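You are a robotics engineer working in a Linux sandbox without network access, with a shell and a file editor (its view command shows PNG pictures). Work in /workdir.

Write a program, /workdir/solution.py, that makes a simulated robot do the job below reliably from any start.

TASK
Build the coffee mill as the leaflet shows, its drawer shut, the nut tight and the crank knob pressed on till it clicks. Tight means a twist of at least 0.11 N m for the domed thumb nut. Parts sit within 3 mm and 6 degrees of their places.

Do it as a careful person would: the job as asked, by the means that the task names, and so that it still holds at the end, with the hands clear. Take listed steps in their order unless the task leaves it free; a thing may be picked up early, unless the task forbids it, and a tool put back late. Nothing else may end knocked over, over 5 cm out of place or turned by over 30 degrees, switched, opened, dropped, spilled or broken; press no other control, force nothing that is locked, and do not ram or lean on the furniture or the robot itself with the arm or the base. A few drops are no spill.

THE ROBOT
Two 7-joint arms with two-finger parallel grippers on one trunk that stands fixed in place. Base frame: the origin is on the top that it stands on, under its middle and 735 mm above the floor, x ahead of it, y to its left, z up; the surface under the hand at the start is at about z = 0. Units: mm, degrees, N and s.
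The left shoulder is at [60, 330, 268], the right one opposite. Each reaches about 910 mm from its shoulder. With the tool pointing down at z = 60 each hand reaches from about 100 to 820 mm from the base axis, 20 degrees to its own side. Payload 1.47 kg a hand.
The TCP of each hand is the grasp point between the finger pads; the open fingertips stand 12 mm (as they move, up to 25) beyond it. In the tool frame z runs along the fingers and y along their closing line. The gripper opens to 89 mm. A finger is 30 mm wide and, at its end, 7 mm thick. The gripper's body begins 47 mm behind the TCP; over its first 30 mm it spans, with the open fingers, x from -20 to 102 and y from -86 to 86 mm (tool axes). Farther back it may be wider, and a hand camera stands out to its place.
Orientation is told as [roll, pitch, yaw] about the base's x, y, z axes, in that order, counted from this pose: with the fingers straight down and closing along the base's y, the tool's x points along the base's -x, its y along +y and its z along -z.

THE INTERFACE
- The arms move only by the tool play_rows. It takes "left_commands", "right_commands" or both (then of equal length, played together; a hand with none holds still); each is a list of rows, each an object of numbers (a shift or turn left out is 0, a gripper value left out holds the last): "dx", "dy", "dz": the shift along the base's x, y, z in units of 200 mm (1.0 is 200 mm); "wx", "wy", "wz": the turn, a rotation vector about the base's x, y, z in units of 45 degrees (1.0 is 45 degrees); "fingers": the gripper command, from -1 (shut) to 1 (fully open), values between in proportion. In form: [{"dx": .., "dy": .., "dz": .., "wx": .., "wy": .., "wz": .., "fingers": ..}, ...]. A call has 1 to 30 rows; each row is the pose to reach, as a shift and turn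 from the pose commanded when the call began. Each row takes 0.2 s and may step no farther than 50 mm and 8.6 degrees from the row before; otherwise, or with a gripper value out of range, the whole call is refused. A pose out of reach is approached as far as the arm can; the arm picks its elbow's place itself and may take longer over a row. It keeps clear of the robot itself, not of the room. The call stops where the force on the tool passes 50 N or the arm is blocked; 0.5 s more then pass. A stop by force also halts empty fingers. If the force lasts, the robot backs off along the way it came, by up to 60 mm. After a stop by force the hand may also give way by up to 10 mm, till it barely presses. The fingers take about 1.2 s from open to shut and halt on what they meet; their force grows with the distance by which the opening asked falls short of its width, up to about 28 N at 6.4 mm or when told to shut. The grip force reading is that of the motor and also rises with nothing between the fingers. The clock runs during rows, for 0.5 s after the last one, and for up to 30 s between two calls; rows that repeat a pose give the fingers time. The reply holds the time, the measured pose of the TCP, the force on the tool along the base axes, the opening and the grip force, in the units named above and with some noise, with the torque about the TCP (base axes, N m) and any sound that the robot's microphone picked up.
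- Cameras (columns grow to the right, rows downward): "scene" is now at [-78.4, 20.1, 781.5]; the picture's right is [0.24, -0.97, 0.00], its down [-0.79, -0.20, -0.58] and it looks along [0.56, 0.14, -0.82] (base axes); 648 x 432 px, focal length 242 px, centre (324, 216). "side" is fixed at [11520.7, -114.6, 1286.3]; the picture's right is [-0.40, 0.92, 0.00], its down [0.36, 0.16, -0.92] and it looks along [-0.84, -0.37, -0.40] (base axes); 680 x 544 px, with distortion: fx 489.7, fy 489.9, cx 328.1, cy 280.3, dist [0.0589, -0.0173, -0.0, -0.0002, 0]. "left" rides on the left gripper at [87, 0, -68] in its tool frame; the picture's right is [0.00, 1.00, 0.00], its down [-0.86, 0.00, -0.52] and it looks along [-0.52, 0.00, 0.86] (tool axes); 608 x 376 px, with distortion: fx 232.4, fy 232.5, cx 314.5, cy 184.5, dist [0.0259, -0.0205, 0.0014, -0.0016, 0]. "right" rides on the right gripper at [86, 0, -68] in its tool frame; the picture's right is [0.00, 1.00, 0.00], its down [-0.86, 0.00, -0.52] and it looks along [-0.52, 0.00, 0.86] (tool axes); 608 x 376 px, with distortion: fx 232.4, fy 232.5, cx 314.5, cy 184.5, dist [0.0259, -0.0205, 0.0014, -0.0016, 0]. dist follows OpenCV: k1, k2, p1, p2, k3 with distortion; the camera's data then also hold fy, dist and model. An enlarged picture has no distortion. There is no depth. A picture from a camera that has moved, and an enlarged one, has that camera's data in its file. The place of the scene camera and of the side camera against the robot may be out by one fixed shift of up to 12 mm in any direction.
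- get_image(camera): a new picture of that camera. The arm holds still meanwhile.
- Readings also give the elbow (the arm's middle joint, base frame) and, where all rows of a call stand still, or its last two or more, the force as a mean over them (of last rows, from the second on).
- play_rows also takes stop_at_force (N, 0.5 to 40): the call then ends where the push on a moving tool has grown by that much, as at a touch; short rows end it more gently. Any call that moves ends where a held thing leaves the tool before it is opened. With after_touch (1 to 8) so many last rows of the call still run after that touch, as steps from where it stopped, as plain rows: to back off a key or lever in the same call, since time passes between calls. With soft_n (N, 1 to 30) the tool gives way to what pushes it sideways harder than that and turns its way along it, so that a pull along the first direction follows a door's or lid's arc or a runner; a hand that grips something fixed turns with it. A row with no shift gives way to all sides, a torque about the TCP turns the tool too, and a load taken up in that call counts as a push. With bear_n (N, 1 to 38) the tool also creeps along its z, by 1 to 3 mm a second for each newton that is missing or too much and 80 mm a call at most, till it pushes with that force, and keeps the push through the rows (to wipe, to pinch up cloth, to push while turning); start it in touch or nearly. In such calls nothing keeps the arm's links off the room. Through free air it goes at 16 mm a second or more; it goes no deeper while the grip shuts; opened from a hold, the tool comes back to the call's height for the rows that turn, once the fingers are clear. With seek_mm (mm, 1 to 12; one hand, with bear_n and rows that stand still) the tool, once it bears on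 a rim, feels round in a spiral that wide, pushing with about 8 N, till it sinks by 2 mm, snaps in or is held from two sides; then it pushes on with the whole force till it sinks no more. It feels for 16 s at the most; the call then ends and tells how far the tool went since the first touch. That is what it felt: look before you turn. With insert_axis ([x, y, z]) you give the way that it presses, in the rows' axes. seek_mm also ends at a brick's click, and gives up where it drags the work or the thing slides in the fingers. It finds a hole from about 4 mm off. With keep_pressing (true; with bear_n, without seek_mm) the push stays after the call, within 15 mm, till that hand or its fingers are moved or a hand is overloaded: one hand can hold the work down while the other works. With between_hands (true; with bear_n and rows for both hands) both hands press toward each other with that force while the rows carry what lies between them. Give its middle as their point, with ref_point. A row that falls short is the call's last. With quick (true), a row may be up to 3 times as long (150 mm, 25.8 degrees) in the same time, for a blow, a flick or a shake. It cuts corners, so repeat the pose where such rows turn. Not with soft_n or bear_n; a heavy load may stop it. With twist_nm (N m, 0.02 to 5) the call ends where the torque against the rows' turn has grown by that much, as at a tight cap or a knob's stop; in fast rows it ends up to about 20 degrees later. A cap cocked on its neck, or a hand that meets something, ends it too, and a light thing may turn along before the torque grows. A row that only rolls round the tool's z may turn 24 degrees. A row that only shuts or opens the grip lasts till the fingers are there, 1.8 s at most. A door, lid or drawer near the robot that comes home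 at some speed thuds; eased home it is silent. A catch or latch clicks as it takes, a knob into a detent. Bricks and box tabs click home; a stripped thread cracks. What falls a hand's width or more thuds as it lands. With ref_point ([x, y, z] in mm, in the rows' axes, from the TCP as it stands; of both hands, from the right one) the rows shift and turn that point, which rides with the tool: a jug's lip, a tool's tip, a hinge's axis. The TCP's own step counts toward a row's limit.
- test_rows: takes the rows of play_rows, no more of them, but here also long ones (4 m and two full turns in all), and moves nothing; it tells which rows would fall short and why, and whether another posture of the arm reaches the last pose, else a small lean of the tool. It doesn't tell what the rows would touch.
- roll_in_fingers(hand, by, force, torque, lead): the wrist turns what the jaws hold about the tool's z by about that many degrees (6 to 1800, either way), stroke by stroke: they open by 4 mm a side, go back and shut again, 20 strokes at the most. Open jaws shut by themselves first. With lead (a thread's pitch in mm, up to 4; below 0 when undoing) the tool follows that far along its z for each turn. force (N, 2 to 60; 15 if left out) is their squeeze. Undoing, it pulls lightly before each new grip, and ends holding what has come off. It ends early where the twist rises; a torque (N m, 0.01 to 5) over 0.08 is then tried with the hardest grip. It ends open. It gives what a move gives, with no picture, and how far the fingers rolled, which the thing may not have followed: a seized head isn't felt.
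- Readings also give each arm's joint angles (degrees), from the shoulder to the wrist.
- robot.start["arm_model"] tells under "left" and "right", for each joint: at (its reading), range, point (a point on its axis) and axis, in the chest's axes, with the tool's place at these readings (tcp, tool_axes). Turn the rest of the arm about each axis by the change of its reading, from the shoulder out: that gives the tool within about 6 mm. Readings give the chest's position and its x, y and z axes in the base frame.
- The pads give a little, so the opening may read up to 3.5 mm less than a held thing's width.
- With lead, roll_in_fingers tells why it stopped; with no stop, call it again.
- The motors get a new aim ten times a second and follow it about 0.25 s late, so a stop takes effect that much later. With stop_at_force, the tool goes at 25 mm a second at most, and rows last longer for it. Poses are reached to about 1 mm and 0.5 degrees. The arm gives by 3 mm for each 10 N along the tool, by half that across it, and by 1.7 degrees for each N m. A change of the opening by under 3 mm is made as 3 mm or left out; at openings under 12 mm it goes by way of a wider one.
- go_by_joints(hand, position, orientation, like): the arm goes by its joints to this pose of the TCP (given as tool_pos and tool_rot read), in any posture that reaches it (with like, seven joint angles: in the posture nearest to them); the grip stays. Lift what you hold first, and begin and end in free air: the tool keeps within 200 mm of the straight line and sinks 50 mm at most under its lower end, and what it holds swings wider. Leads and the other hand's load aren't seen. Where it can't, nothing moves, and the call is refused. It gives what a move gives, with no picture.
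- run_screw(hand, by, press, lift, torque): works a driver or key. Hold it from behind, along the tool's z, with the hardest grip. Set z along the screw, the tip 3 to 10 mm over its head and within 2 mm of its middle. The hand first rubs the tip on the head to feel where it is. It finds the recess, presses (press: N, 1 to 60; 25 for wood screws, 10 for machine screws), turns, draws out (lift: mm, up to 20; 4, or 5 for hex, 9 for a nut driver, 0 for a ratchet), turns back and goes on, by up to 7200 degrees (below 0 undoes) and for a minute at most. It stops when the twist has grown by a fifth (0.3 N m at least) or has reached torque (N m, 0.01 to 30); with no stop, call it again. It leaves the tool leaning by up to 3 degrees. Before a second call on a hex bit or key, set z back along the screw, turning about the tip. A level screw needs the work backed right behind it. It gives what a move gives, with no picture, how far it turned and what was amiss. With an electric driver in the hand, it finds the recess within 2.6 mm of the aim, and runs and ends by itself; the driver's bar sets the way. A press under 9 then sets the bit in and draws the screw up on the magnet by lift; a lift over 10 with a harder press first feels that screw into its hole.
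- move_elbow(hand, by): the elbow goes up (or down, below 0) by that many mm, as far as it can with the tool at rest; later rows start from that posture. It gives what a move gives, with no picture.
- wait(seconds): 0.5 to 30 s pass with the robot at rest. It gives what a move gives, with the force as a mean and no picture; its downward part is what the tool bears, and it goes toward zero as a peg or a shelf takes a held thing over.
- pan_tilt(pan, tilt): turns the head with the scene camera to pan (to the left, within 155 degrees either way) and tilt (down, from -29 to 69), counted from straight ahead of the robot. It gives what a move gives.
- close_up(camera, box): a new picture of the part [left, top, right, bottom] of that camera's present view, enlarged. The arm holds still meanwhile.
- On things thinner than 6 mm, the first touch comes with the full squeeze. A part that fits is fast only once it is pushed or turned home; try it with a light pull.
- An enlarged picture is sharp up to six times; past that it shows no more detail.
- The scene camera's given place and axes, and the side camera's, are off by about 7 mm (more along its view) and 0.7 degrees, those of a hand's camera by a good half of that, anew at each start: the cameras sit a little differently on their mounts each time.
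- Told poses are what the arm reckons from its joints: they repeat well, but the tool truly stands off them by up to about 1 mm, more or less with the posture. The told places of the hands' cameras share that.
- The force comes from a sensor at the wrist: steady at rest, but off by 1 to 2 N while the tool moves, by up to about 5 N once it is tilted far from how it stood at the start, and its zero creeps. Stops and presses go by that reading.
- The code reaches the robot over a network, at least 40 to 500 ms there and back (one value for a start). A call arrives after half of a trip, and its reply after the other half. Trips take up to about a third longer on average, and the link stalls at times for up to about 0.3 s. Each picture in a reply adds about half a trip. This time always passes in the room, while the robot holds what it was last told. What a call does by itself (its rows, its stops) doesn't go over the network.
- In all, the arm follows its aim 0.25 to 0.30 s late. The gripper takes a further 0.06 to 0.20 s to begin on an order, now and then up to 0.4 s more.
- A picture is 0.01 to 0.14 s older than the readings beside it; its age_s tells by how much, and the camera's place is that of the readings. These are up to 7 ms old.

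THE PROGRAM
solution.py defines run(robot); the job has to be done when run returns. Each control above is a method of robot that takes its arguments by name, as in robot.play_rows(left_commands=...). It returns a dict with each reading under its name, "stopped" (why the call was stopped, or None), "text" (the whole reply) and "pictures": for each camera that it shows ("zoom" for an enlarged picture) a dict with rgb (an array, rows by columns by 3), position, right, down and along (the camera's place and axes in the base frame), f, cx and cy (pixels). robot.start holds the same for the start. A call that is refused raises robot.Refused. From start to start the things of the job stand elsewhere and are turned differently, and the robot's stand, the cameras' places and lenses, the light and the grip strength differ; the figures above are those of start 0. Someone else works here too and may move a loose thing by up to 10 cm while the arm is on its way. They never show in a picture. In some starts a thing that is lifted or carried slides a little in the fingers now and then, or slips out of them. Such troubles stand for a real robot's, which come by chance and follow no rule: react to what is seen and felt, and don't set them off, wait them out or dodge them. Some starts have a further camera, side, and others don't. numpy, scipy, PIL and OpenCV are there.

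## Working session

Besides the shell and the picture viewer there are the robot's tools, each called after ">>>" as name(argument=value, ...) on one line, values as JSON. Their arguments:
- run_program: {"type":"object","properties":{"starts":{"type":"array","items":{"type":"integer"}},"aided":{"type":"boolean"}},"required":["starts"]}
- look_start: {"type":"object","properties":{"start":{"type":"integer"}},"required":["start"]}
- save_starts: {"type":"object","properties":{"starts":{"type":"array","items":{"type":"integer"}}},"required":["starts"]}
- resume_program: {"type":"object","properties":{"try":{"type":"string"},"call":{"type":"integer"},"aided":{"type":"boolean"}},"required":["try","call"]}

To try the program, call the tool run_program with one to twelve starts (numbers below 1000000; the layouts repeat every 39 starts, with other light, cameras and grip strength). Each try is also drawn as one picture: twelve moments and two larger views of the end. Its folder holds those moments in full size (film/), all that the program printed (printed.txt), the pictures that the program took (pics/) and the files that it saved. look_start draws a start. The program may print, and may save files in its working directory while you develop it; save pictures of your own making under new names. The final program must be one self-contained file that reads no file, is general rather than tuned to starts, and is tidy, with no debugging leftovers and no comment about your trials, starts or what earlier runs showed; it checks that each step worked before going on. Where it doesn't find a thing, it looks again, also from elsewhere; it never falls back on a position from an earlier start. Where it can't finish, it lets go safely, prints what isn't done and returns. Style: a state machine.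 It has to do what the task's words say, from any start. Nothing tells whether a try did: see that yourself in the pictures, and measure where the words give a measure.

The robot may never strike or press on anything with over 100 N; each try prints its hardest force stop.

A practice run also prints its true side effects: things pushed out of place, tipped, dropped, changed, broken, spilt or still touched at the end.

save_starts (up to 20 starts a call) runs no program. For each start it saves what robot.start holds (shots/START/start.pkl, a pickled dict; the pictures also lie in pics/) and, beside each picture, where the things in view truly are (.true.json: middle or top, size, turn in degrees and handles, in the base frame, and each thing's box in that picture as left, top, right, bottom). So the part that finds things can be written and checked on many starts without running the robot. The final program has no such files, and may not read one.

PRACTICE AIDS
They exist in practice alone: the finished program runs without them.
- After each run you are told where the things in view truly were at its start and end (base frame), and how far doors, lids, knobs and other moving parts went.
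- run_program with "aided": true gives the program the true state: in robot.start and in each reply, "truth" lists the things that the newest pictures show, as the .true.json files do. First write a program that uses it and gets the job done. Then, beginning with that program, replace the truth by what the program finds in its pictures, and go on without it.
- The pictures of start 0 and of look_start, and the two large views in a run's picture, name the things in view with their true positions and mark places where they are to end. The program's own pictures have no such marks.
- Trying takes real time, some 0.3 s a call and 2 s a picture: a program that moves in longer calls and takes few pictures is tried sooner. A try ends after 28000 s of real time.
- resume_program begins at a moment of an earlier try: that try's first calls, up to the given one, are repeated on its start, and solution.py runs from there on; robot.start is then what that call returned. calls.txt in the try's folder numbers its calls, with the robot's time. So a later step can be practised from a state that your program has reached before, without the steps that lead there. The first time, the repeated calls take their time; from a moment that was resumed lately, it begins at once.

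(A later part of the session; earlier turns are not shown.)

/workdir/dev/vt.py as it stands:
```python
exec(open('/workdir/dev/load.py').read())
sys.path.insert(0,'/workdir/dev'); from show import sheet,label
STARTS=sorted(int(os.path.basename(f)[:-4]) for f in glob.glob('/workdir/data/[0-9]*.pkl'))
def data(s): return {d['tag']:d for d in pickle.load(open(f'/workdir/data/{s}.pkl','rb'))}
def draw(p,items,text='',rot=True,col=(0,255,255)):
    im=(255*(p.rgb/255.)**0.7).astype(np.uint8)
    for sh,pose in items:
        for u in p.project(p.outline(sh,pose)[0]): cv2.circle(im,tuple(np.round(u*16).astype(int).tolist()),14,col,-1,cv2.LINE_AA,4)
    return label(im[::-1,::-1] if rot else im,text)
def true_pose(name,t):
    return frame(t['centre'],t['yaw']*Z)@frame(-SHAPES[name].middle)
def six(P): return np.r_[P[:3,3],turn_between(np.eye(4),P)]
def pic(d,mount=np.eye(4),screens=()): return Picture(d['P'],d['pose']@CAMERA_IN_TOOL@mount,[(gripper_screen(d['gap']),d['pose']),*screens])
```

```bash
cd /workdir && cat src/g_grasp.py src/h_look.py
```

```text
# ---------------------------------------------------------------- grasps

FINE_SPINS = np.array(over(Z, *np.arange(0, 360, 7.5)))
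SPINS = FINE_SPINS[::2]
BLOCKED = 100.0
MOST_TILT = 97.0


@dataclass
class Grasps:
    """Tool poses in a part's frame, each with the part's width there, the opening on the way in, and a cost."""
    poses: np.ndarray
    widths: np.ndarray
    openings: np.ndarray
    costs: np.ndarray

    def __getitem__(self, chosen):
        return Grasps(self.poses[chosen], self.widths[chosen], self.openings[chosen], self.costs[chosen])


def slanted_holds(shape):
    """Holds for a small round part that lies on its side, at a slant to its axis or along it."""
    for roll in (-70, -20, 20, 70, 90):
        across = spun(roll * X)[:3, 1]
        extent = (shape.corners - shape.middle) @ across
        at = shape.middle + across * (extent.max() + extent.min()) / 2
        yield Hold(at, np.ptp(extent), 7, roll=roll, cost=20, is_firm=False)


@cache
def grasps(name, firmly):
    """All the ways to take the part in which the hand touches it with the pads only."""
    part, found = PARTS[name], []
    holds = part.holds + (list(slanted_holds(part.shape)) if name in ('cone', 'ring burr', 'knob') else [])
    for held in (held for held in holds if held.is_firm or not firmly):
        tilts = [tilt for tilt in range(-180, 180, 10) if held.tilts[0] <= abs(tilt) <= held.tilts[1]]
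        for tilt, offset, shallower, spare in itertools.product(tilts, held.offsets, held.shortfalls, (20, 10)):
            depth = held.depth - shallower
            if depth >= 2:
                pose = held.pose @ spun(tilt * Y) @ frame((offset, 0, depth - finger_reach(held.width)))
                cost = held.cost + (offset / 5) ** 2 + 1.5 * shallower + 0.4 * (20 - spare)
                found.append((pose, held.width, min(held.width + spare, FULL_GAP - 1), cost))
    found, alone = Grasps(*map(np.array, zip(*found))), Bench({name: np.eye(4)})
    for error in ((2, 0, 0), (-2, 0, 0), (2.5, 0, -4), (-2.5, 0, -4)):
        found = found[alone.room(*hand_balls(found.poses @ frame(error), found.widths + 5)) > -0.5]
    for back in (0, 15, 30):
        found = found[alone.room(*hand_balls(found.poses @ frame(-back * Z), found.openings)) > 1]
    return found


@dataclass
class Plan:
    """Take `name` at `origin` with the tool at `grasp` in its frame; let it go at `place`, on the mill or aside."""
    name: str
    origin: np.ndarray
    grasp: np.ndarray
    width: float
    opening: float
    place: np.ndarray
    lift: float
    blockers: list
    is_final: bool
    setbacks: int = 0


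class Planner:
    """Finds a grasp that suits both where a part lies and where it is to go. It shuns the tool poses in `failed`."""

    def __init__(self, hand, built):
        self.hand, self.bench, self.built = hand, hand.bench, built
        self.failed = []

    def loose(self, name):
        return [other for other in PARTS if other in self.bench and other != name and other not in self.built]

    def access_room(self, tools, held, names):
        """The hand's clearance as it comes in open and shuts, or opens and leaves."""
        stages = [(tools, held.widths)] + [(tools @ frame(-back * Z), held.openings) for back in (0, 15, 35, STAND_OFF)]
        return np.min([self.hand.hand_room(poses, gaps, names) for poses, gaps in stages], 0)

    def access_cost(self, name, tools, held):
        slant = from_vertical(tools[:, :3, :3] @ (CAMERA_IN_TOOL[:3, 3] - 20 * Z))
        cost = held.costs + (from_vertical(-tools[:, :3, 2]) / 22) ** 2 + (np.maximum(slant - 45, 0) / 8) ** 2
        for tool in self.failed:
            cosines = np.abs([tools[:, :3, axis] @ tool[:3, axis] for axis in (1, 2)])
            closing, slope = np.degrees(np.arccos(cosines.clip(0, 1)))
            cost += 30 * (norm(tools[:, :3, 3] - tool[:3, 3]) + closing + 0.4 * slope < 25)
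        cost[from_vertical(-tools[:, :3, 2]) > MOST_TILT] = np.inf
        fixed = self.bench.keys() - {name, *GROUND, *self.loose(name)}
        checks = [lambda i: np.where(self.hand.hand_room(tools[i], held.widths[i], GROUND) > 1, 0, np.inf),
                  lambda i: np.where(self.hand.hand_room(tools[i], held.openings[i], GROUND) > 1, 0, np.inf),
                  lambda i: tightness(self.access_room(tools[i], held[i], fixed), 1.0, np.inf),
                  lambda i: self.hand.strain(tools[i]),
                  lambda i: self.hand.strain(tools[i] @ frame(-STAND_OFF * Z)) / 2,
                  lambda i: tightness(self.access_room(tools[i], held[i], self.loose(name)), 2.0, BLOCKED)]
        for check in checks:
            alive = np.isfinite(cost)
            if alive.any():
                cost[alive] += check(alive)
        return cost

    def picks(self, name, firmly):
        """The grasps that the arm can make where the part lies, and the best turn of each round the part's axis."""
        found, pose = grasps(name, firmly), self.bench[name]
        spins = FINE_SPINS if PARTS[name].is_round else SPINS[:1]
        tools = pose @ spins @ found.poses[:, None]
        steep = (tools[..., 2, 2] < -0.45) & (np.abs(tools[..., 2, 1]) < (0.25 if PARTS[name].is_round else 0.6))
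        cost = np.full(steep.shape, np.inf)
        cost[steep] = self.access_cost(name, tools[steep], found[np.nonzero(steep)[0]])
        alive = np.isfinite(cost)
        if alive.any():
            eyes = (tools[alive] @ frame(-STAND_OFF * Z) @ CAMERA_IN_TOOL)[:, :3, 3]
            sight = self.bench.sight(eyes, carry(pose, SHAPES[name].middle), self.bench.keys() - {name, *GROUND})
            cost[alive] += 2 * np.maximum(10 - sight, 0)
        best = [i for i in np.argsort(cost.min(1)) if alive[i].any()][:150]
        return Grasps(found.poses, found.widths, found.openings, cost.min(1))[best], spins[cost.argmin(1)][best]

    def plan(self, name, places, lifts, costs, is_final):
        """The cheapest plan that ends at one of the places, or None."""
        found, spins = self.picks(name, is_final)
        best, least = None, np.inf
        for first in range(0, len(spins), 10):
            if found.costs[first] < least:
                some, where = grid(np.arange(first, min(first + 10, len(spins))), np.arange(len(places))).T
                total = self.access_cost(name, places[where] @ found.poses[some], found[some]) + costs[where]
                if total.min() < least:
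                    best, least = (some[total.argmin()], where[total.argmin()]), total.min()
        if best is None:
            return None
        held, spin, place = found[[best[0]]], spins[best[0]], places[best[1]]
        tools = np.array([self.bench[name] @ spin, place]) @ held.poses[0]
        blockers = [other for other in self.loose(name)
                    if self.access_room(tools, held, [other]).min() < 2 or self.lies_on(other, name)]
        return Plan(name, self.bench[name], spin @ held.poses[0], held.widths[0], held.openings[0],
                    place @ inverse(spin), lifts[best[1]], blockers, is_final)

    def cut_off(self):
        """The loose parts that the arm could hardly reach past the finished mill."""
        self.bench['finished mill'] = self.bench['case']
        far = [name for name in self.loose('spindle')
               if norm((middle_of(name, self.bench[name]) - self.hand.chain.shoulder)[:2]) > 740]
        names = [name for name in far if not (self.picks(name, False)[0].costs % BLOCKED < 60).any()]
        del self.bench['finished mill']
        return names

    def lies_on(self, upper, name):
        skin = carry(self.bench[name], SHAPES[name].skin)
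        return self.bench.room(skin + 6 * Z, 0.0, [upper]) < min(self.bench.room(skin, 0.0, [upper]), 0) - 1.5

    def drawer_lane(self):
        seat = PARTS['drawer'].seat
        lane = grid(np.linspace(-24, 24, 5), np.arange(-seat.arrive - 30, -10, 12), [10])
        return carry(self.bench['case'] @ seat.pose, lane)

    def to_mill(self, name, home):
        """The plan to bring the part to its home, or to as near as it may be let go."""
        seat, spins = PARTS[name].seat, SPINS if PARTS[name].is_round else SPINS[:1]
        lifts = np.arange(seat.let_go[0], seat.let_go[1] + 1, 7)
        places = np.array([home @ frame(lift * seat.back) @ spin for spin in spins for lift in lifts])
        lifts = np.tile(lifts, len(spins))
        plan = self.plan(name, places, lifts, seat.lift_cost * (lifts - lifts[0]), True)
        if plan and name == 'drawer':
            lane = self.drawer_lane()
            plan.blockers += [other for other in self.loose(name) if self.bench.room(lane, 20.0, [other]) < 0]
        if plan and name == 'spindle':
            plan.blockers += self.cut_off()
        return plan

    def free_spots(self, name):
        """Spots on the board with room all round the part, within easy reach and near to where it is."""
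        shape = SHAPES[name]
        spots = carry(self.bench['board'], grid(np.arange(-320, 321, 20), np.arange(-220, 21, 20), [10]))
        room = np.min([SHAPES[other].distance(carry(inverse(self.bench[other]), spots))
                       for other in self.bench.keys() - set(GROUND)], 0) - norm(shape.half[:2])
        if 'drawer' not in self.built:
            room = np.minimum(room, norm(spots[:, None] - self.drawer_lane()).min(1) - norm(shape.half[:2]) - 15)
        cost = 4 * np.maximum(45 - room, 0) + np.abs(norm((spots - self.hand.chain.shoulder)[:, :2]) - 470) / 2
        cost += norm(spots - self.bench.get(name, self.hand.pose)[:3, 3]) / 3
        return spots[np.argsort(cost)[:2]]

    def places_aside(self, name):
        """Free poses on the board, and what they cost: the usual attitude least."""
        part = PARTS[name]
        places = [resting(part.shape, spin @ attitude, spot, BOARD_HEIGHT)
                  for spot in self.free_spots(name) for attitude in part.attitudes for spin in SPINS[::2]]
        return np.array(places), np.array([0.5 * norm(turn_between(part.attitudes[0], attitude))
                                           for _ in range(2) for attitude in part.attitudes for _ in SPINS[::2]])

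    def aside(self, name):
        places, costs = self.places_aside(name)
        return self.plan(name, places, np.zeros(len(places)), costs, False)


# ---------------------------------------------------------------- the hand camera

VIEW_HEIGHT, VIEW_SIZE = 420.0, 460.0
FLOORS = (BOARD_HEIGHT, 0.0, BOARD_HEIGHT + CASE_HEIGHT)
SEARCH_ORDER = ('hopper', 'lid', 'drawer', 'crank', 'setting ring', 'knob', 'ring burr', 'cone', 'nut')
LANDMARKS = {
    'case': np.array([(29 * x, 28 * y, CASE_HEIGHT + 1) for x, y, _ in square(2, 1) if 2 in (abs(x), abs(y))]),
    'spindle': grid((-4, 4), (-4, 4), (93, 100, 107)),
    'crank': grid((-4, 4), (-4, 4), (10, 17, 24)) + CRANK_ARM * X,
}


def middle_of(name, pose):
    return carry(pose, SHAPES[name].middle)


def ways_to_lie(name, attitudes):
    part = PARTS[name]
    yaws = np.arange(0, 360, min(15, 330 / part.shape.radius))
    return [spun(yaw * Z) @ attitude for attitude in attitudes
            for yaw in (yaws[:1] if part.is_round and abs(attitude[2, 2]) > 0.999 else yaws)]


def nearby_turns(name, pose):
    """The pose, turned a little either way about the vertical, if that makes a difference."""
    part = PARTS[name]
    yaws = [0] if part.is_round and abs(pose[2, 2]) > 0.999 else np.arange(-4, 5) * min(5, 110 / part.shape.radius)
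    return [turned_about(pose, middle_of(name, pose), yaw * Z) for yaw in yaws]


def floor_under(name, pose):
    lowest = carry(pose, SHAPES[name].corners)[:, 2].min()
    return min(FLOORS, key=lambda floor: abs(floor - lowest))


def settled(name, pose):
    """The pose itself if the part lies in one of its attitudes; else the likest pose in which it does."""
    part = PARTS[name]
    turns, axes = np.array(ways_to_lie(name, part.attitudes)), slice(2 if part.is_round else 0, 3)
    turn = turns[norm((turns - pose)[:, :3, axes]).sum(1).argmin()]
    ups = [np.degrees(np.arccos(each[2, axes].clip(-1, 1))) for each in (turn, pose)]
    if norm(ups[0] - ups[1]) < 1:
        return pose
    return resting(part.shape, turn, middle_of(name, pose), floor_under(name, pose))


class Eye:
    """Finds and measures things with the camera on a hand."""

    def __init__(self, hand):
        self.hand, self.bench, self.mount = hand, hand.bench, CAMERA_IN_TOOL
        self.is_calibrated = False
        self.lens = hand.robot.start['pictures'][hand.side]

    def screens(self, but=()):
        hand = self.hand
        things = {**self.bench, **({hand.load: hand.pose @ hand.load_pose} if hand.load else {})}
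        return [(gripper_screen(hand.gap), hand.pose)] + [
            (SHAPES[name], pose) for name, pose in things.items() if name not in (*GROUND, *but)]

    def shoot(self, point, size, but=()):
        """An enlarged picture, `size` high, round the point. All known things but the named ones may hide others."""
        self.hand.rest()
        pose, limits = self.hand.pose @ self.mount, np.array(self.lens['rgb'].shape[1::-1])
        local = carry(inverse(pose), point)
        half = np.clip(self.lens['f'] * size / 2 / max(local[2], 1) / limits[1], 1 / 12, 1 / 2) * limits
        pixel = self.lens['f'] * local[:2] / max(local[2], 1) + (self.lens['cx'], self.lens['cy'])
        centre = np.clip(pixel, half, limits - half)
        box = np.r_[np.floor(centre - half), np.ceil(centre + half)].clip(0, np.tile(limits, 2))
        reply = self.hand.robot.close_up(camera=self.hand.side, box=box.astype(int).tolist())
        return Picture(reply['pictures']['zoom'], pose, self.screens(but))

    def calibrate(self):
        """Finds how the camera sits on the hand, from the fingertips in its picture; tells whether that was clear."""
        self.hand.grip(42)
        picture = self.shoot(carry(self.hand.pose, (finger_reach(42) - 10) * Z), 60)
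        picture.pose, picture.screens = CAMERA_IN_TOOL, []
        shifts = square(11, 1.2, 18) @ CAMERA_IN_TOOL[:3, :3].T
        tips = Shape(*fingertips(self.hand.gap))
        pose, agreement = seek(picture, tips, [np.eye(4)], shifts, (5, 5, 5, 0.4, 0.4, 0.4), CAMERA_IN_TOOL)
        if agreement > 0.6:
            self.mount, self.is_calibrated = inverse(pose) @ CAMERA_IN_TOOL, True
        return self.is_calibrated

    def sees_case(self):
        """Whether enough of the case's top is in view to measure it."""
        view = Picture(self.lens, self.hand.pose @ self.mount, self.screens(['case']))
        return view.shows(carry(self.bench['case'], LANDMARKS['case'])).mean() > 0.3

    def case(self, reach, turn):
        """The case's pose, sought this far and this many degrees from where it was, and its agreement."""
        pose = self.bench['case']
        picture = self.shoot(carry(pose, CASE_HEIGHT * Z), 150 + 2 * reach, ['case'])
        poses = [pose @ spun(yaw * Z) for yaw in np.arange(-turn, turn + 1, 2)]
        pose, agreement = seek(picture, CASE_TOP, poses, square(reach, 1.2), (3, 3, 1.5, 0.05, 0.05, 3))
        return resting(SHAPES['case'], spun(heading(pose[:3, 0]) * Z), middle_of('case', pose), BOARD_HEIGHT), agreement

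    def spindle(self, pose, reach):
        """The pose of the standing spindle, which leans a little and may be turned any way, and its agreement."""
        top = pose @ frame(SPINDLE_TIP - 12 * Z)
        picture = self.shoot(top[:3, 3], 36 + 2 * reach, ['spindle'])
        poses = [pose @ spun(yaw * Z) for yaw in range(0, 90, 15)]
        return seek(picture, SHAPES['spindle'], poses, square(reach, 0.5), (2, 2, 0.05, 1, 1, 10), top)

    def crank(self, pose, turn, may_sag):
        """The crank's pose on the spindle, sought this many degrees either way, and its agreement."""
        picture = self.shoot(carry(pose, (40, 0, 8)), 110 + turn, ['crank'])
        sags, tilt = (PARTS['crank'].seat.sags[::2], 1.5) if may_sag else ([np.eye(4)], 0.02)
        poses = [pose @ spun(yaw * Z) @ sag for yaw in np.arange(-turn, turn + 1, 1.5) for sag in sags]
        return seek(picture, SHAPES['crank'], poses, square(7, 1), (3, 3, 0.05, tilt, tilt, 3), pose)

    def load(self):
        """The pose of the held part in the tool frame, and its agreement. It may droop, or have slid down."""
        hand, part = self.hand, PARTS[self.hand.load]
        pose, pads = hand.pose @ hand.load_pose, carry(hand.pose, (finger_reach(hand.gap) - 5) * Z)
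        picture = self.shoot(middle_of(hand.load, pose) - 6 * Z, 2 * part.shape.radius + 26, [hand.load])
        across, ray = hand.pose[:3, 1], unit(pads - picture.pose[:3, 3])
        about = placed(hand.pose @ spun(np.degrees(np.arcsin(ray @ hand.pose[:3, 0])) * Y), pads)
        droops, found = (0, -4, 4, -9, 9, -15, 15), []
        for slides, turns, along, play, droop, doubt in (([0], [0], about[:3, 0], part.play, part.droop, 0),
                                                         ([0], droops, about[:3, 0], 2, 3, 0.12 - part.droop / 25),
                                                         (range(4, 40, 6), droops, Z, 2, 3, 0.12)):
            poses = [turned_about(shifted(pose, -slide * Z), pads, turn * across) for slide in slides for turn in turns]
            shifts = grid(play * np.linspace(-1.5, 1.5, 13), (-0.6, 0, 0.6)) @ [along, across]
            spread = play, 0.5, 0.02, part.wobble, droop, part.wobble
            fitted, agreement = seek(picture, part.shape, poses, shifts, spread, about)
            found.append((inverse(hand.pose) @ fitted, agreement - doubt))
        return max(found, key=lambda entry: entry[1])

    def seated(self, name, home):
        """The pose of a part on its way into this home, and its agreement."""
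        seat, shape = PARTS[name].seat, SHAPES[name]
        middle = middle_of(name, home @ frame(55 * seat.is_level * seat.back))
        picture = self.shoot(middle, 2 * shape.radius + 40, [name])
        across = square(2, 1)[:, [0, 2, 1] if seat.is_level else [0, 1, 2]]
        shifts = (across[:, None] + np.arange(-1, seat.entry + 3)[:, None] * seat.back).reshape(-1, 3)
        yaws = range(-12, 13, 2) if name == 'crank' else [0]
        poses = [home @ spun(yaw * Z) @ sag for yaw in yaws for sag in seat.sags]
        return seek(picture, shape, poses, shifts @ home[:3, :3].T, (1.5, 1.5, 1.5, 2, 2, 2))

    def loose(self, name, pose, reach):
        """The pose of a part that lies about there, and its agreement. It counts as flat unless it clearly leans."""
        part, flat = PARTS[name], settled(name, pose)
        picture = self.shoot(middle_of(name, pose), 2 * (part.shape.radius + reach) + 6, [name])
        if part.is_mirror:
            return seek_mirror(picture, part.shape, flat, reach)
        found = [seek(picture, part.shape, nearby_turns(name, start), square(reach, 1), LYING)
                 for start in ([flat] if flat is pose else [flat, pose])]
        leaning = fit(part.shape, found[-1][0], picture, LEANING, reaches=(4, 3, 2, 1.5, 1, 0.6, 0.4))
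        doubt = 0.1 if self.is_propped(name, leaning) else 0.25
        return max(found[0], (leaning, picture.agreement(part.shape, leaning) - doubt), key=lambda entry: entry[1])

    def is_propped(self, name, pose):
        """Whether the part, in this pose, is above the ground and touches something that it can lean on."""
        points = carry(pose, np.vstack([SHAPES[name].corners, SHAPES[name].skin]))
        props = self.bench.keys() - {name, *GROUND}
        return self.bench.room(points, 0.0, GROUND) > -4 and self.bench.room(points, 0.0, props) < 5

    def overview(self, point):
        self.hand.face(point, VIEW_HEIGHT, -Z)
        return self.shoot(point, VIEW_SIZE)

    def candidates(self, picture, name, attitudes, board_only=False):
        """Where the part may lie in this picture, the likeliest first."""
        part, board, found = PARTS[name], self.bench['board'], []
        spots = grid(np.arange(-600, 600, 3), np.arange(-500, 400, 3), [0])
        on_board = box_distance(spots[:, :2], BOARD_HALF) < 10
        case_top = carry(self.bench['case'], square(57, 3) + CASE_HEIGHT * Z)
        areas = carry(board, spots[on_board]), carry(board, spots[~on_board]), case_top
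        for places, floor in zip(areas, FLOORS[:1] if board_only else FLOORS):
            places = places[picture.contains(picture.project(places)), :2]
            if len(places):
                found += search(picture, part, ways_to_lie(name, attitudes), places, floor)
        return sorted(found, key=lambda entry: -entry[0])

    def survey(self, pictures):
        """Enters the parts that the pictures show, the plain ones first. Gives the likeliest place of each."""
        places = {}
        for least, names in ((0.56, SEARCH_ORDER[:-1]), (0.47, SEARCH_ORDER)):
            for name in (name for name in names if name not in self.bench):
                score, pose = self.best_in(pictures, name)
                places[name] = middle_of(name, pose)
                if score > least:
                    self.bench[name] = pose
                    for picture in pictures:
                        picture.screens.append((SHAPES[name], pose))
        return places

    def best_in(self, pictures, name):
        """The score and the pose of the best match for a part that lies as usual."""
        part, scored = PARTS[name], [(0.0, self.bench['case'])]
        found = [(match, pose, picture) for picture in pictures
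                 for match, pose in self.candidates(picture, name, part.attitudes[:1], True)]
        for match, pose, picture in sorted(found, key=lambda entry: -entry[0])[:4]:
            pose = pose if part.is_mirror else fit(part.shape, pose, picture, LYING, reaches=(2, 1.5, 1))
            scored.append((match * (picture.agreement(part.shape, pose) + 0.3 * part.is_mirror), pose))
        return max(scored, key=lambda entry: entry[0])

    def likeliest(self, name, candidates):
        """The candidate that explains most edges and lies free of other things, and its agreement."""
        shape, best, most = SHAPES[name], (None, 0.0), 0.0
        for pose, agreement in (self.loose(name, pose, 5) for match, pose in candidates if match > 0.4):
            _, runs = shape.outline(carry(inverse(pose) @ self.hand.pose, self.mount[:3, 3]))
            evidence = (agreement - 0.4) * norm(runs).sum()
            if evidence > most and self.bench.room(carry(pose, shape.skin), 0.0) > -7:
                best, most = (pose, agreement), evidence
        return best

    def find(self, name, point, may_lean):
        """Looks round the point for a part in any attitude, then from close by. Gives its pose and agreement."""
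        part = PARTS[name]
        attitudes = part.attitudes + may_lean * part.leanings
        found = self.candidates(self.overview(point), name, attitudes[:1] if part.is_mirror else attitudes)
        pose, agreement = self.likeliest(name, found[:4])
        if agreement < 0.5:
            return None, 0.0
        middle, floor = middle_of(name, pose), floor_under(name, pose)
        self.hand.face(middle, 170 + part.shape.radius, unit((middle - self.hand.chain.shoulder) * (1, 1, 0)) - 2 * Z)
        picture, places = self.shoot(middle, 2 * part.shape.radius + 50), (middle + square(16, 2))[:, :2]
        found = [entry for attitude in attitudes
                 for entry in search(picture, part, ways_to_lie(name, [attitude]), places, floor, 1, by_tone=False)]
        return self.likeliest(name, found)

    def share_in_view(self, tools, name):
        """How much of a guide the camera sees past the hand and its load, from each tool pose."""
        hand, marks = self.hand, carry(self.bench[name], LANDMARKS[name])
        screens = (gripper_screen(hand.gap), np.eye(4)), (SHAPES[hand.load], hand.load_pose)
        view = Picture(self.lens, self.mount, screens)
        return view.shows(carry(inverse(tools), marks).reshape(-1, 3)).reshape(len(tools), -1).mean(1)
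```

```bash
cd /workdir; for s in 412 418 421; do echo == $s; cat runs/044_start$s/printed.txt | head -50; ls runs/044_start$s runs/044_start$s/film; done
```

```text
== 412
Done: put in the drawer
Done: shut the drawer
Done: set in the spindle
PICK: the cone is not as it was seen
PLAN: no grasp was found for the cone
PLAN: no grasp was found for the cone
PLAN: no grasp was found for the cone
PLAN: no grasp was found for the cone
PLAN: no grasp was found for the cone
PLAN: no grasp was found for the cone
PLAN: no grasp was found for the cone
PLAN: no grasp was found for the cone
PLAN: no grasp was found for the cone
PLAN: no grasp was found for the cone
Not done: put on the cone burr; put on the ring burr; put on the hopper; put on the lid; put on the setting ring; put on the crank; put on the nut; tighten the nut; put on the knob; click the knob home; see that the drawer is still shut; turn the crank as the leaflet shows
runs/044_start412:
calls.txt
film
film.png
pics
printed.txt
solution.py

runs/044_start412/film:
00_0s.png
01_22s.png
02_67s.png
03_92s.png
04_118s.png
05_152s.png
06_187s.png
07_255s.png
08_318s.png
09_400s.png
10_471s.png
11_581s.png
== 418
Done: put in the drawer
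Done: shut the drawer
ALIGN: the spindle slipped out of the fingers
LOCATE: the spindle was not found
LOCATE: the spindle was not found
LOCATE: the spindle was not found
LOCATE: the spindle was not found
Not done: set in the spindle; put on the cone burr; put on the ring burr; put on the hopper; put on the lid; put on the setting ring; put on the crank; put on the nut; tighten the nut; put on the knob; click the knob home; see that the drawer is still shut; turn the crank as the leaflet shows
runs/044_start418:
calls.txt
film
film.png
pics
printed.txt
solution.py

runs/044_start418/film:
00_0s.png
01_28s.png
02_90s.png
03_132s.png
04_189s.png
05_280s.png
06_490s.png
07_712s.png
08_969s.png
09_1200s.png
10_1414s.png
11_1583s.png
== 421
PICK: the drawer is not as it was seen
PICK: the drawer is not as it was seen
LOCATE: the drawer was not found
LOCATE: the drawer was not found
LOCATE: the drawer was not found
Not done: put in the drawer; shut the drawer; set in the spindle; put on the cone burr; put on the ring burr; put on the hopper; put on the lid; put on the setting ring; put on the crank; put on the nut; tighten the nut; put on the knob; click the knob home; see that the drawer is still shut; turn the crank as the leaflet shows
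runs/044_start421:
calls.txt
film
film.png
pics
printed.txt
solution.py

runs/044_start421/film:
00_0s.png
01_66s.png
02_148s.png
03_237s.png
04_424s.png
05_693s.png
06_988s.png
07_1540s.png
08_1802s.png
09_2144s.png
10_2670s.png
11_3126s.png
```

View /workdir/runs/044_start421/film.png

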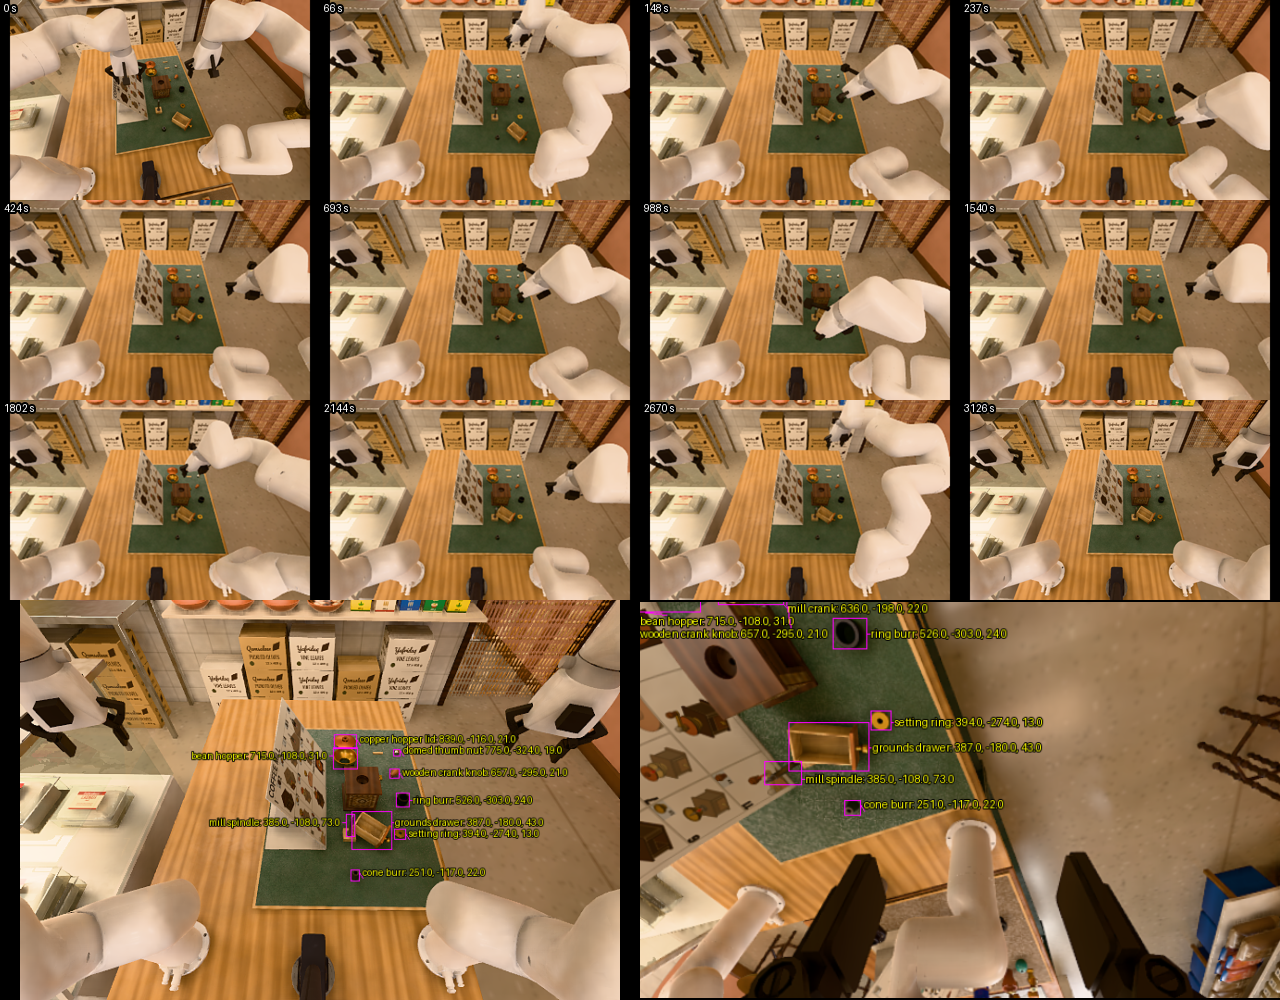

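View /workdir/runs/044_start418/film.png

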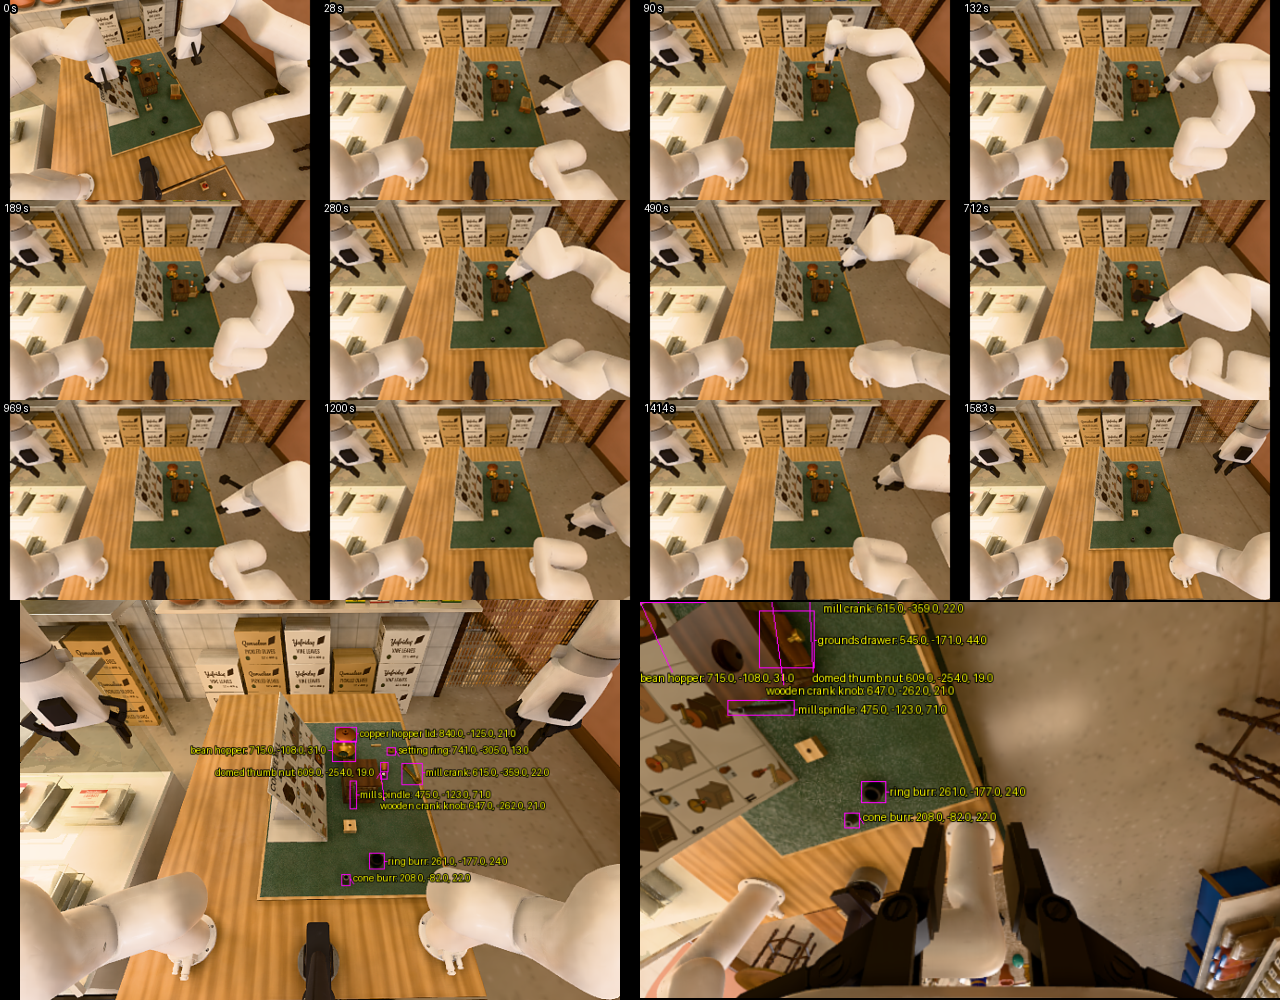

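View /workdir/runs/044_start412/film.png

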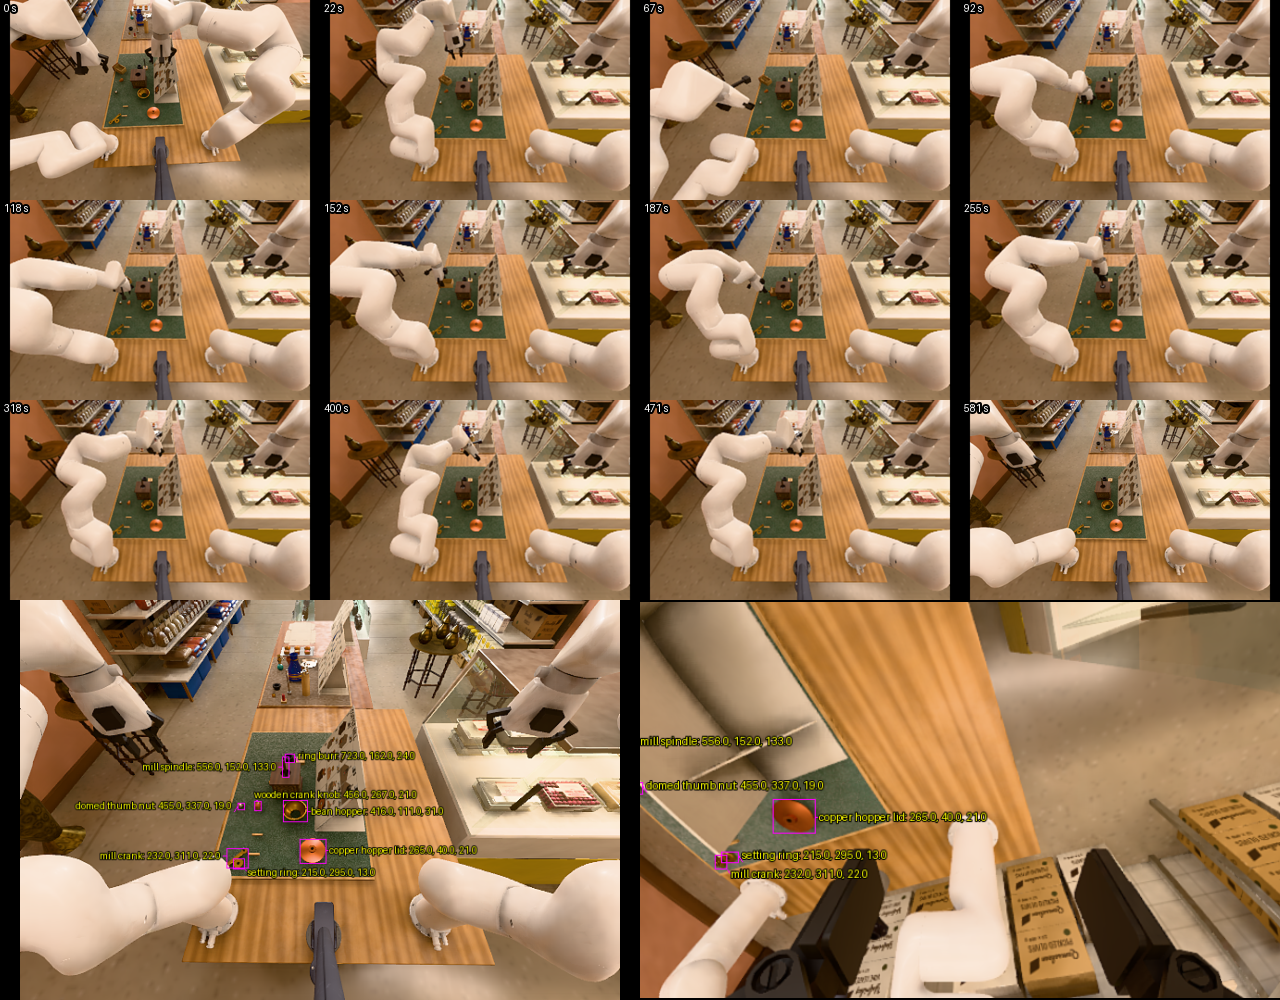

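```bash
cd /workdir && cat dev/trace.py dev/ck.py dev/re_.py dev/build.sh; ls runs/044_start421/pics | head -70 | tr '\n' ' '
```

```text
# dev only: logging, overlays and checkpoints round the real program
import pickle,time,os,sys,traceback,glob
np.set_printoptions(suppress=True,precision=2,linewidth=250)
_T0=time.time(); _LOG=open('log.txt','w',1); _N=[0,0,0.0]; _TRUTH={}; _print=print
_TN={'grounds drawer':'drawer','mill spindle':'spindle','cone burr':'cone','ring burr':'ring burr','bean hopper':'hopper','copper hopper lid':'lid','setting ring':'setting ring','mill crank':'crank','domed thumb nut':'nut','wooden crank knob':'knob','coffee mill leaflet':'easel','inlaid mill case':'case','coffee mill board':'board'}
def log(*a): _LOG.write(' '.join(map(str,a))+'\n')
def print(*a):
    log('##',*a)
    if str(a[0]).startswith(("Not done","The coffee")): _print(str(a[0])[:60])
def _r(v,n=1): return '['+' '.join(('%.'+str(n)+'f')%x for x in np.ravel(v))+']'
def _p(P): return _r(P[:3,3])+' y%.1f t%.1f'%(heading(P[:3,0]),from_vertical(P[:3,2]))
class _Spy:
    def __init__(s,robot,start): s.r,s.Refused,s.start=robot,robot.Refused,start
    def __getattr__(s,name):
        def f(**kw):
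            try: r=getattr(s.r,name)(**kw)
            except s.Refused as e: log('   REFUSED',name,e); raise
            finally: _N[0]+=1
            if 'pictures' in r and name in('close_up','get_image'):
                _TRUTH.clear(); _TRUTH.update({_TN.get(t['name'],t['name']):t for t in r.get('truth') or []})
            if name in('play_rows','go_by_joints','roll_in_fingers') or name=='wait' and ('heard' in r['text'] or r['stopped']):
                h=kw.get('hand') or ('right' if 'right_commands' in kw else 'left'); _N[2]=r['time']
                extra=[l for l in r['text'].split('\n') if l and not l.startswith(('time','left_','right_','chest','head pan','stopped')) and 'joints allow' not in l and 'stops so far' not in l]
                st=r['stopped']; st='' if not st else 'TOUCH' if 'as much as was asked' in st else st
                log('    %d %s %s%s%s t%.0f'%(_N[0],h[0],name[:4],len(kw.get(h+'_commands',[])) or '','f' if 'stop_at_force' in kw else '',r['time']),_r(r[h+'_tool_pos']),_r(r[h+'_tool_rot'],0),'F',_r(r[h+'_force']),'g',r[h+'_finger_gap'],st,*extra)
            return r
        return f
_last={}
def _draw(pic,items,tag):
    im=(255*(pic.rgb/255.)**0.7).astype(np.uint8)
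    for sh,pose in items:
        for u in pic.project(pic.outline(sh,pose)[0]): cv2.circle(im,tuple(np.round(u*16).astype(int).tolist()),14,(0,255,255),-1,cv2.LINE_AA,4)
    im=np.ascontiguousarray(im[::-1,::-1,::-1])
    cv2.putText(im,tag,(4,18),0,.6,(0,0,0),3); cv2.putText(im,tag,(4,18),0,.6,(0,255,255),1)
    os.makedirs('v',exist_ok=True); cv2.imwrite('v/%03d.jpg'%_N[1],im)
_shoot=Eye.shoot
def _shoot2(self,*a,**k):
    p=_shoot(self,*a,**k); _N[1]+=1; _last['pic']=p; h=self.hand
    _last['ctx']=dict(rgb=p.rgb.astype(np.uint8),f=p.focal,cx=p.centre[0]+.5,cy=p.centre[1]+.5,tool=h.pose,gap=h.gap,mount=self.mount,bench=dict(self.bench),load=h.load,load_pose=h.load_pose,load_gap=h.load_gap,truth=dict(_TRUTH),side=h.side)
    os.makedirs('k',exist_ok=True); pickle.dump(_last['ctx'],open('k/%03d.pkl'%_N[1],'wb')); return p
Eye.shoot=_shoot2
def _watch(method,name_of,shape_of=None):
    f=getattr(Eye,method)
    def g(self,*a,**k):
        t=time.process_time(); before=self.hand.load_pose; out=f(self,*a,**k); pose,agr=out[:2]; name=name_of(self,a)
        world=self.hand.pose@pose if method=='load' else pose; o=''
        if method=='load': d=pose@inverse(before); o='moved %s %s'%(_r(carry(d,(0,0,20))-(0,0,20)),_r(turn_between(np.eye(4),d)))
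        if name in _TRUTH: T=_TRUTH[name]; o+=' | err %s true y%s t%s'%(_r(middle_of(name,world)-T['centre']),T['yaw'],T['tilt'])
        log('  P%d %s %s %.2f'%(_N[1],method,name,agr),_p(world),o,'%.1fs'%(time.process_time()-t))
        _draw(_last['pic'],[(shape_of or SHAPES[name],world)],'%d %s %s %.2f'%(_N[1],method,name,agr))
        pickle.dump(dict(_last['ctx'],method=method,name=name,args=a,out=out),open('k/%03d.pkl'%_N[1],'wb')); return out
    setattr(Eye,method,g)
_watch('case',lambda s,a:'case',CASE_TOP); _watch('spindle',lambda s,a:'spindle'); _watch('crank',lambda s,a:'crank')
_watch('load',lambda s,a:s.hand.load); _watch('seated',lambda s,a:a[0]); _watch('loose',lambda s,a:a[0])
_cand=Eye.candidates
def _cand2(self,picture,name,*a):
    out=_cand(self,picture,name,*a)
    if len(a)==1: log('  P%d candidates'%_N[1],name,*['%.2f %s t%.0f'%(m,_r(middle_of(name,p),0),from_vertical(p[:3,2])) for m,p in out[:4]],'true',_TRUTH.get(name,{}).get('centre'),_TRUTH.get(name,{}).get('tilt')); _draw(picture,[(SHAPES[name],p) for m,p in out[:4]],'%d candidates %s'%(_N[1],name))
    return out
Eye.candidates=_cand2
def _state(st):
    f=getattr(Job,st.name.lower())
    def g(self,*a):
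        os.makedirs('c',exist_ok=True)
        class P(pickle.Pickler):
            def persistent_id(s,o): return 'robot' if o is self.robot else None
        try:
            snap=dict(state=st.name,bench=dict(self.bench),built=self.built,last_seen=self.last_seen,todo=self.todo,part=self.part,task=self.task and vars(self.task),side=self.hand.side,mount=self.eye and self.eye.is_calibrated and self.eye.mount,hands={h.side:{k:v for k,v in vars(h).items() if k in('goal','load','load_pose','load_gap')} for h in self.hands},exits={h.side:p for h,p in self.exits.items()},pics=_N[1])
            pickle.dump(snap,open('c/%04d_%s.pkl'%(_N[0],st.name),'wb'))
        except Exception as e: log('no checkpoint',e)
        log('%s %s call %d t%.0f real %.0f cpu %.0f'%(st.name,self.part,_N[0],_N[2],time.time()-_T0,time.process_time()))
        out=f(self,*a)
        if st is State.PLAN and out is State.PICK:
            t=self.task; G=self.bench[t.name]@t.grasp; Q=t.place@t.grasp
            log('  plan',t.name,'final' if t.is_final else 'aside','tilt %.0f>%.0f'%tuple(np.degrees(np.arctan2(-P[2,0],-P[2,2])) for P in(G,Q)),'lift',t.lift,'w',t.width,t.opening,t.blockers,'at',_r(G[:3,3],0),'to',_r(Q[:3,3],0))
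        if st is State.SURVEY: log('  survey',*['%s %s'%(n,_r(middle_of(n,self.bench[n])[:2],0)) for n in PARTS if n in self.bench])
        return out
    setattr(Job,st.name.lower(),g)
for _s in State: _state(_s)
_follow=Hand.follow; _DROP=set(); _rng=np.random.default_rng(int(os.getcwd().split('start')[-1]))
def _follow2(self,way,target):
    if self.load in _DROP and len(way)>5:
        _DROP.discard(self.load); k=int(len(way)*_rng.uniform(.25,.7)); P=self.chain.forward(way[k:k+3])[0]
        _follow(self,way[:k+1],P[0]); name,self.load=self.load,None
        v=unit((P[-1]-P[0])[:3,3])*18; w=unit(turn_between(P[0],P[-1]))*4
        self.play([shifted(turned_about(P[0],P[0][:3,3],w*i),v*i) for i in (1,2)],self.gap+14); self.call('wait',seconds=1); self.load=name
        raise Slipped('TEST DROP of the '+name)
    return _follow(self,way,target)
Hand.follow=_follow2
def run(robot):
    if os.path.exists('/workdir/dev/drop.txt'): _DROP.update(PARTS)
    start=dict(robot.start); s=int(os.getcwd().split('start')[-1]); state=State.FIND_BOARD; ck=None
    if 'arm_model' not in start or os.path.exists('/workdir/dev/resume.txt') and start['time']>0:
        ck=open('/workdir/dev/resume.txt').read().strip(); d=pickle.load(open(f'/workdir/shots/{s%39}/start.pkl','rb'))
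        first=os.path.join(os.path.dirname(os.path.dirname(ck)),'start.pkl')
        d=pickle.load(open(first,'rb')); start={**d,**robot.wait(seconds=0.5),'pictures':d['pictures']}; _N[0]=int(os.path.basename(ck)[:4])+1
    pickle.dump(start,open('start.pkl','wb'))
    job=Job(_Spy(robot,start))
    if ck:
        c=pickle.load(open(ck,'rb')); state=State[c['state']]; job.bench.update(c['bench']); job.built.update(c['built']); job.last_seen=c['last_seen']; job.is_surveyed=True; job.todo=c['todo']; job.part=c['part']
        job.task=c['task'] and Plan(**c['task']); H={h.side:h for h in job.hands}; job.hand,job.helper=sorted(job.hands,key=lambda h:h.side!=c['side'])
        for k,v in c['hands'].items(): vars(H[k]).update(v)
        job.exits={H[k]:v for k,v in c['exits'].items()}; job.eye=Eye(job.hand); job.planner=Planner(job.hand,job.built)
        if c['mount'] is not False and c['mount'] is not None: job.eye.mount=c['mount']; job.eye.is_calibrated=True
    if os.path.exists('/workdir/dev/until.txt'):
        n=int(open('/workdir/dev/until.txt').read()); del job.todo[max(0,n-len(STEPS)+len(job.todo)):]
    try: job.run(state)
    except Exception: log(traceback.format_exc()); _print(traceback.format_exc()[-600:])
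    log('END t%.0f real %.0f cpu %.0f'%(_N[2],time.time()-_T0,time.process_time()))
exec(open('/workdir/dev/t15.py').read().split("if __name__")[0])
import glob
def job_at(path):
    path=glob.glob('/workdir/runs/'+path+'*')[0]; c=pickle.load(open(path,'rb')); R=Fake.__new__(Fake)
    R.start=pickle.load(open(os.path.dirname(os.path.dirname(path))+'/start.pkl','rb')); R.state={k:v for k,v in R.start.items() if k!='pictures'}; R.rows=0; R.state['stopped']=None
    R.ch={k:Chain(R.start['arm_model'][k],np.array(R.start['chest position'])) for k in('left','right')}
    job=Job(R); job.bench.update(c['bench']); job.built.update(c['built']); job.last_seen=c['last_seen']; job.todo=c['todo']; job.part=c['part']
    job.task=c['task'] and Plan(**c['task']); H={h.side:h for h in job.hands}; job.hand,job.helper=sorted(job.hands,key=lambda h:h.side!=c['side'])
    for k,v in c['hands'].items(): vars(H[k]).update(v); R.put(k,H[k].goal); H[k].read(R.state)
    job.eye=Eye(job.hand); job.planner=Planner(job.hand,job.built); return job
exec(open('/workdir/dev/vt.py').read())
class _H: pass
def eye_of(d):
    h=_H(); h.pose,h.gap,h.load,h.load_pose,h.load_gap,h.side=d['tool'],d['gap'],d['load'],d['load_pose'],d['load_gap'],d['side']; h.bench=Bench(d['bench'])
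    e=Eye.__new__(Eye); e.hand,e.bench,e.mount=h,h.bench,d['mount']
    def shoot(point,size,but=()): e.pic=Picture(d,h.pose@e.mount,e.screens(but)); return e.pic
    e.shoot=shoot; return e
def recs(pat,method,name=None):
    for f in sorted(glob.glob('/workdir/runs/%s/k/*.pkl'%pat)):
        d=pickle.load(open(f,'rb'))
        if d.get('method')==method and (name is None or d['name'] in name.split(',')): d['id']=f.split('/')[-3].replace('start','')+':'+f[-7:-4]; yield d
def r1(v,n=1): return '['+' '.join(('%.'+str(n)+'f')%x for x in np.ravel(v))+']'
def err(d,world):
    T=d['truth'].get(d['name'])
    return '' if not T else '%s tilt %.1f/%s yaw %.1f/%s'%(r1(middle_of(d['name'],world)-T['centre']),from_vertical(world[:3,2]),T['tilt'],heading(world[:3,0]),T['yaw'])
#!/bin/bash
cd /workdir; cat src/*.py > solution.py
[ "$1" = clean ] || cat dev/trace.py >> solution.py
python3 -m py_compile solution.py && python3 -m pyflakes solution.py 2>/dev/null | head; wc -l solution.py
000_left.json 000_left.png 000_right.json 000_right.png 000_scene.json 000_scene.png 007_scene.json 007_scene.png 012_zoom.json 012_zoom.png 014_zoom.json 014_zoom.png 018_zoom.json 018_zoom.png 021_zoom.json 021_zoom.png 025_zoom.json 025_zoom.png 030_zoom.json 030_zoom.png 046_zoom.json 046_zoom.png 049_zoom.json 049_zoom.png 051_zoom.json 051_zoom.png 053_zoom.json 053_zoom.png 057_zoom.json 057_zoom.png 059_zoom.json 059_zoom.png 062_zoom.json 062_zoom.png 064_zoom.json 064_zoom.png 066_zoom.json 066_zoom.png 070_zoom.json 070_zoom.png 073_zoom.json 073_zoom.png 075_zoom.json 075_zoom.png 077_zoom.json 077_zoom.png 081_zoom.json 081_zoom.png 084_zoom.json 084_zoom.png 086_zoom.json 086_zoom.png 088_zoom.json 088_zoom.png 090_zoom.json 090_zoom.png 092_zoom.json 092_zoom.png 095_zoom.json 095_zoom.png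 097_zoom.json 097_zoom.png 099_zoom.json 099_zoom.png 1001_zoom.json 1001_zoom.png 1003_zoom.json 1003_zoom.png 1006_zoom.json 1006_zoom.png 
```

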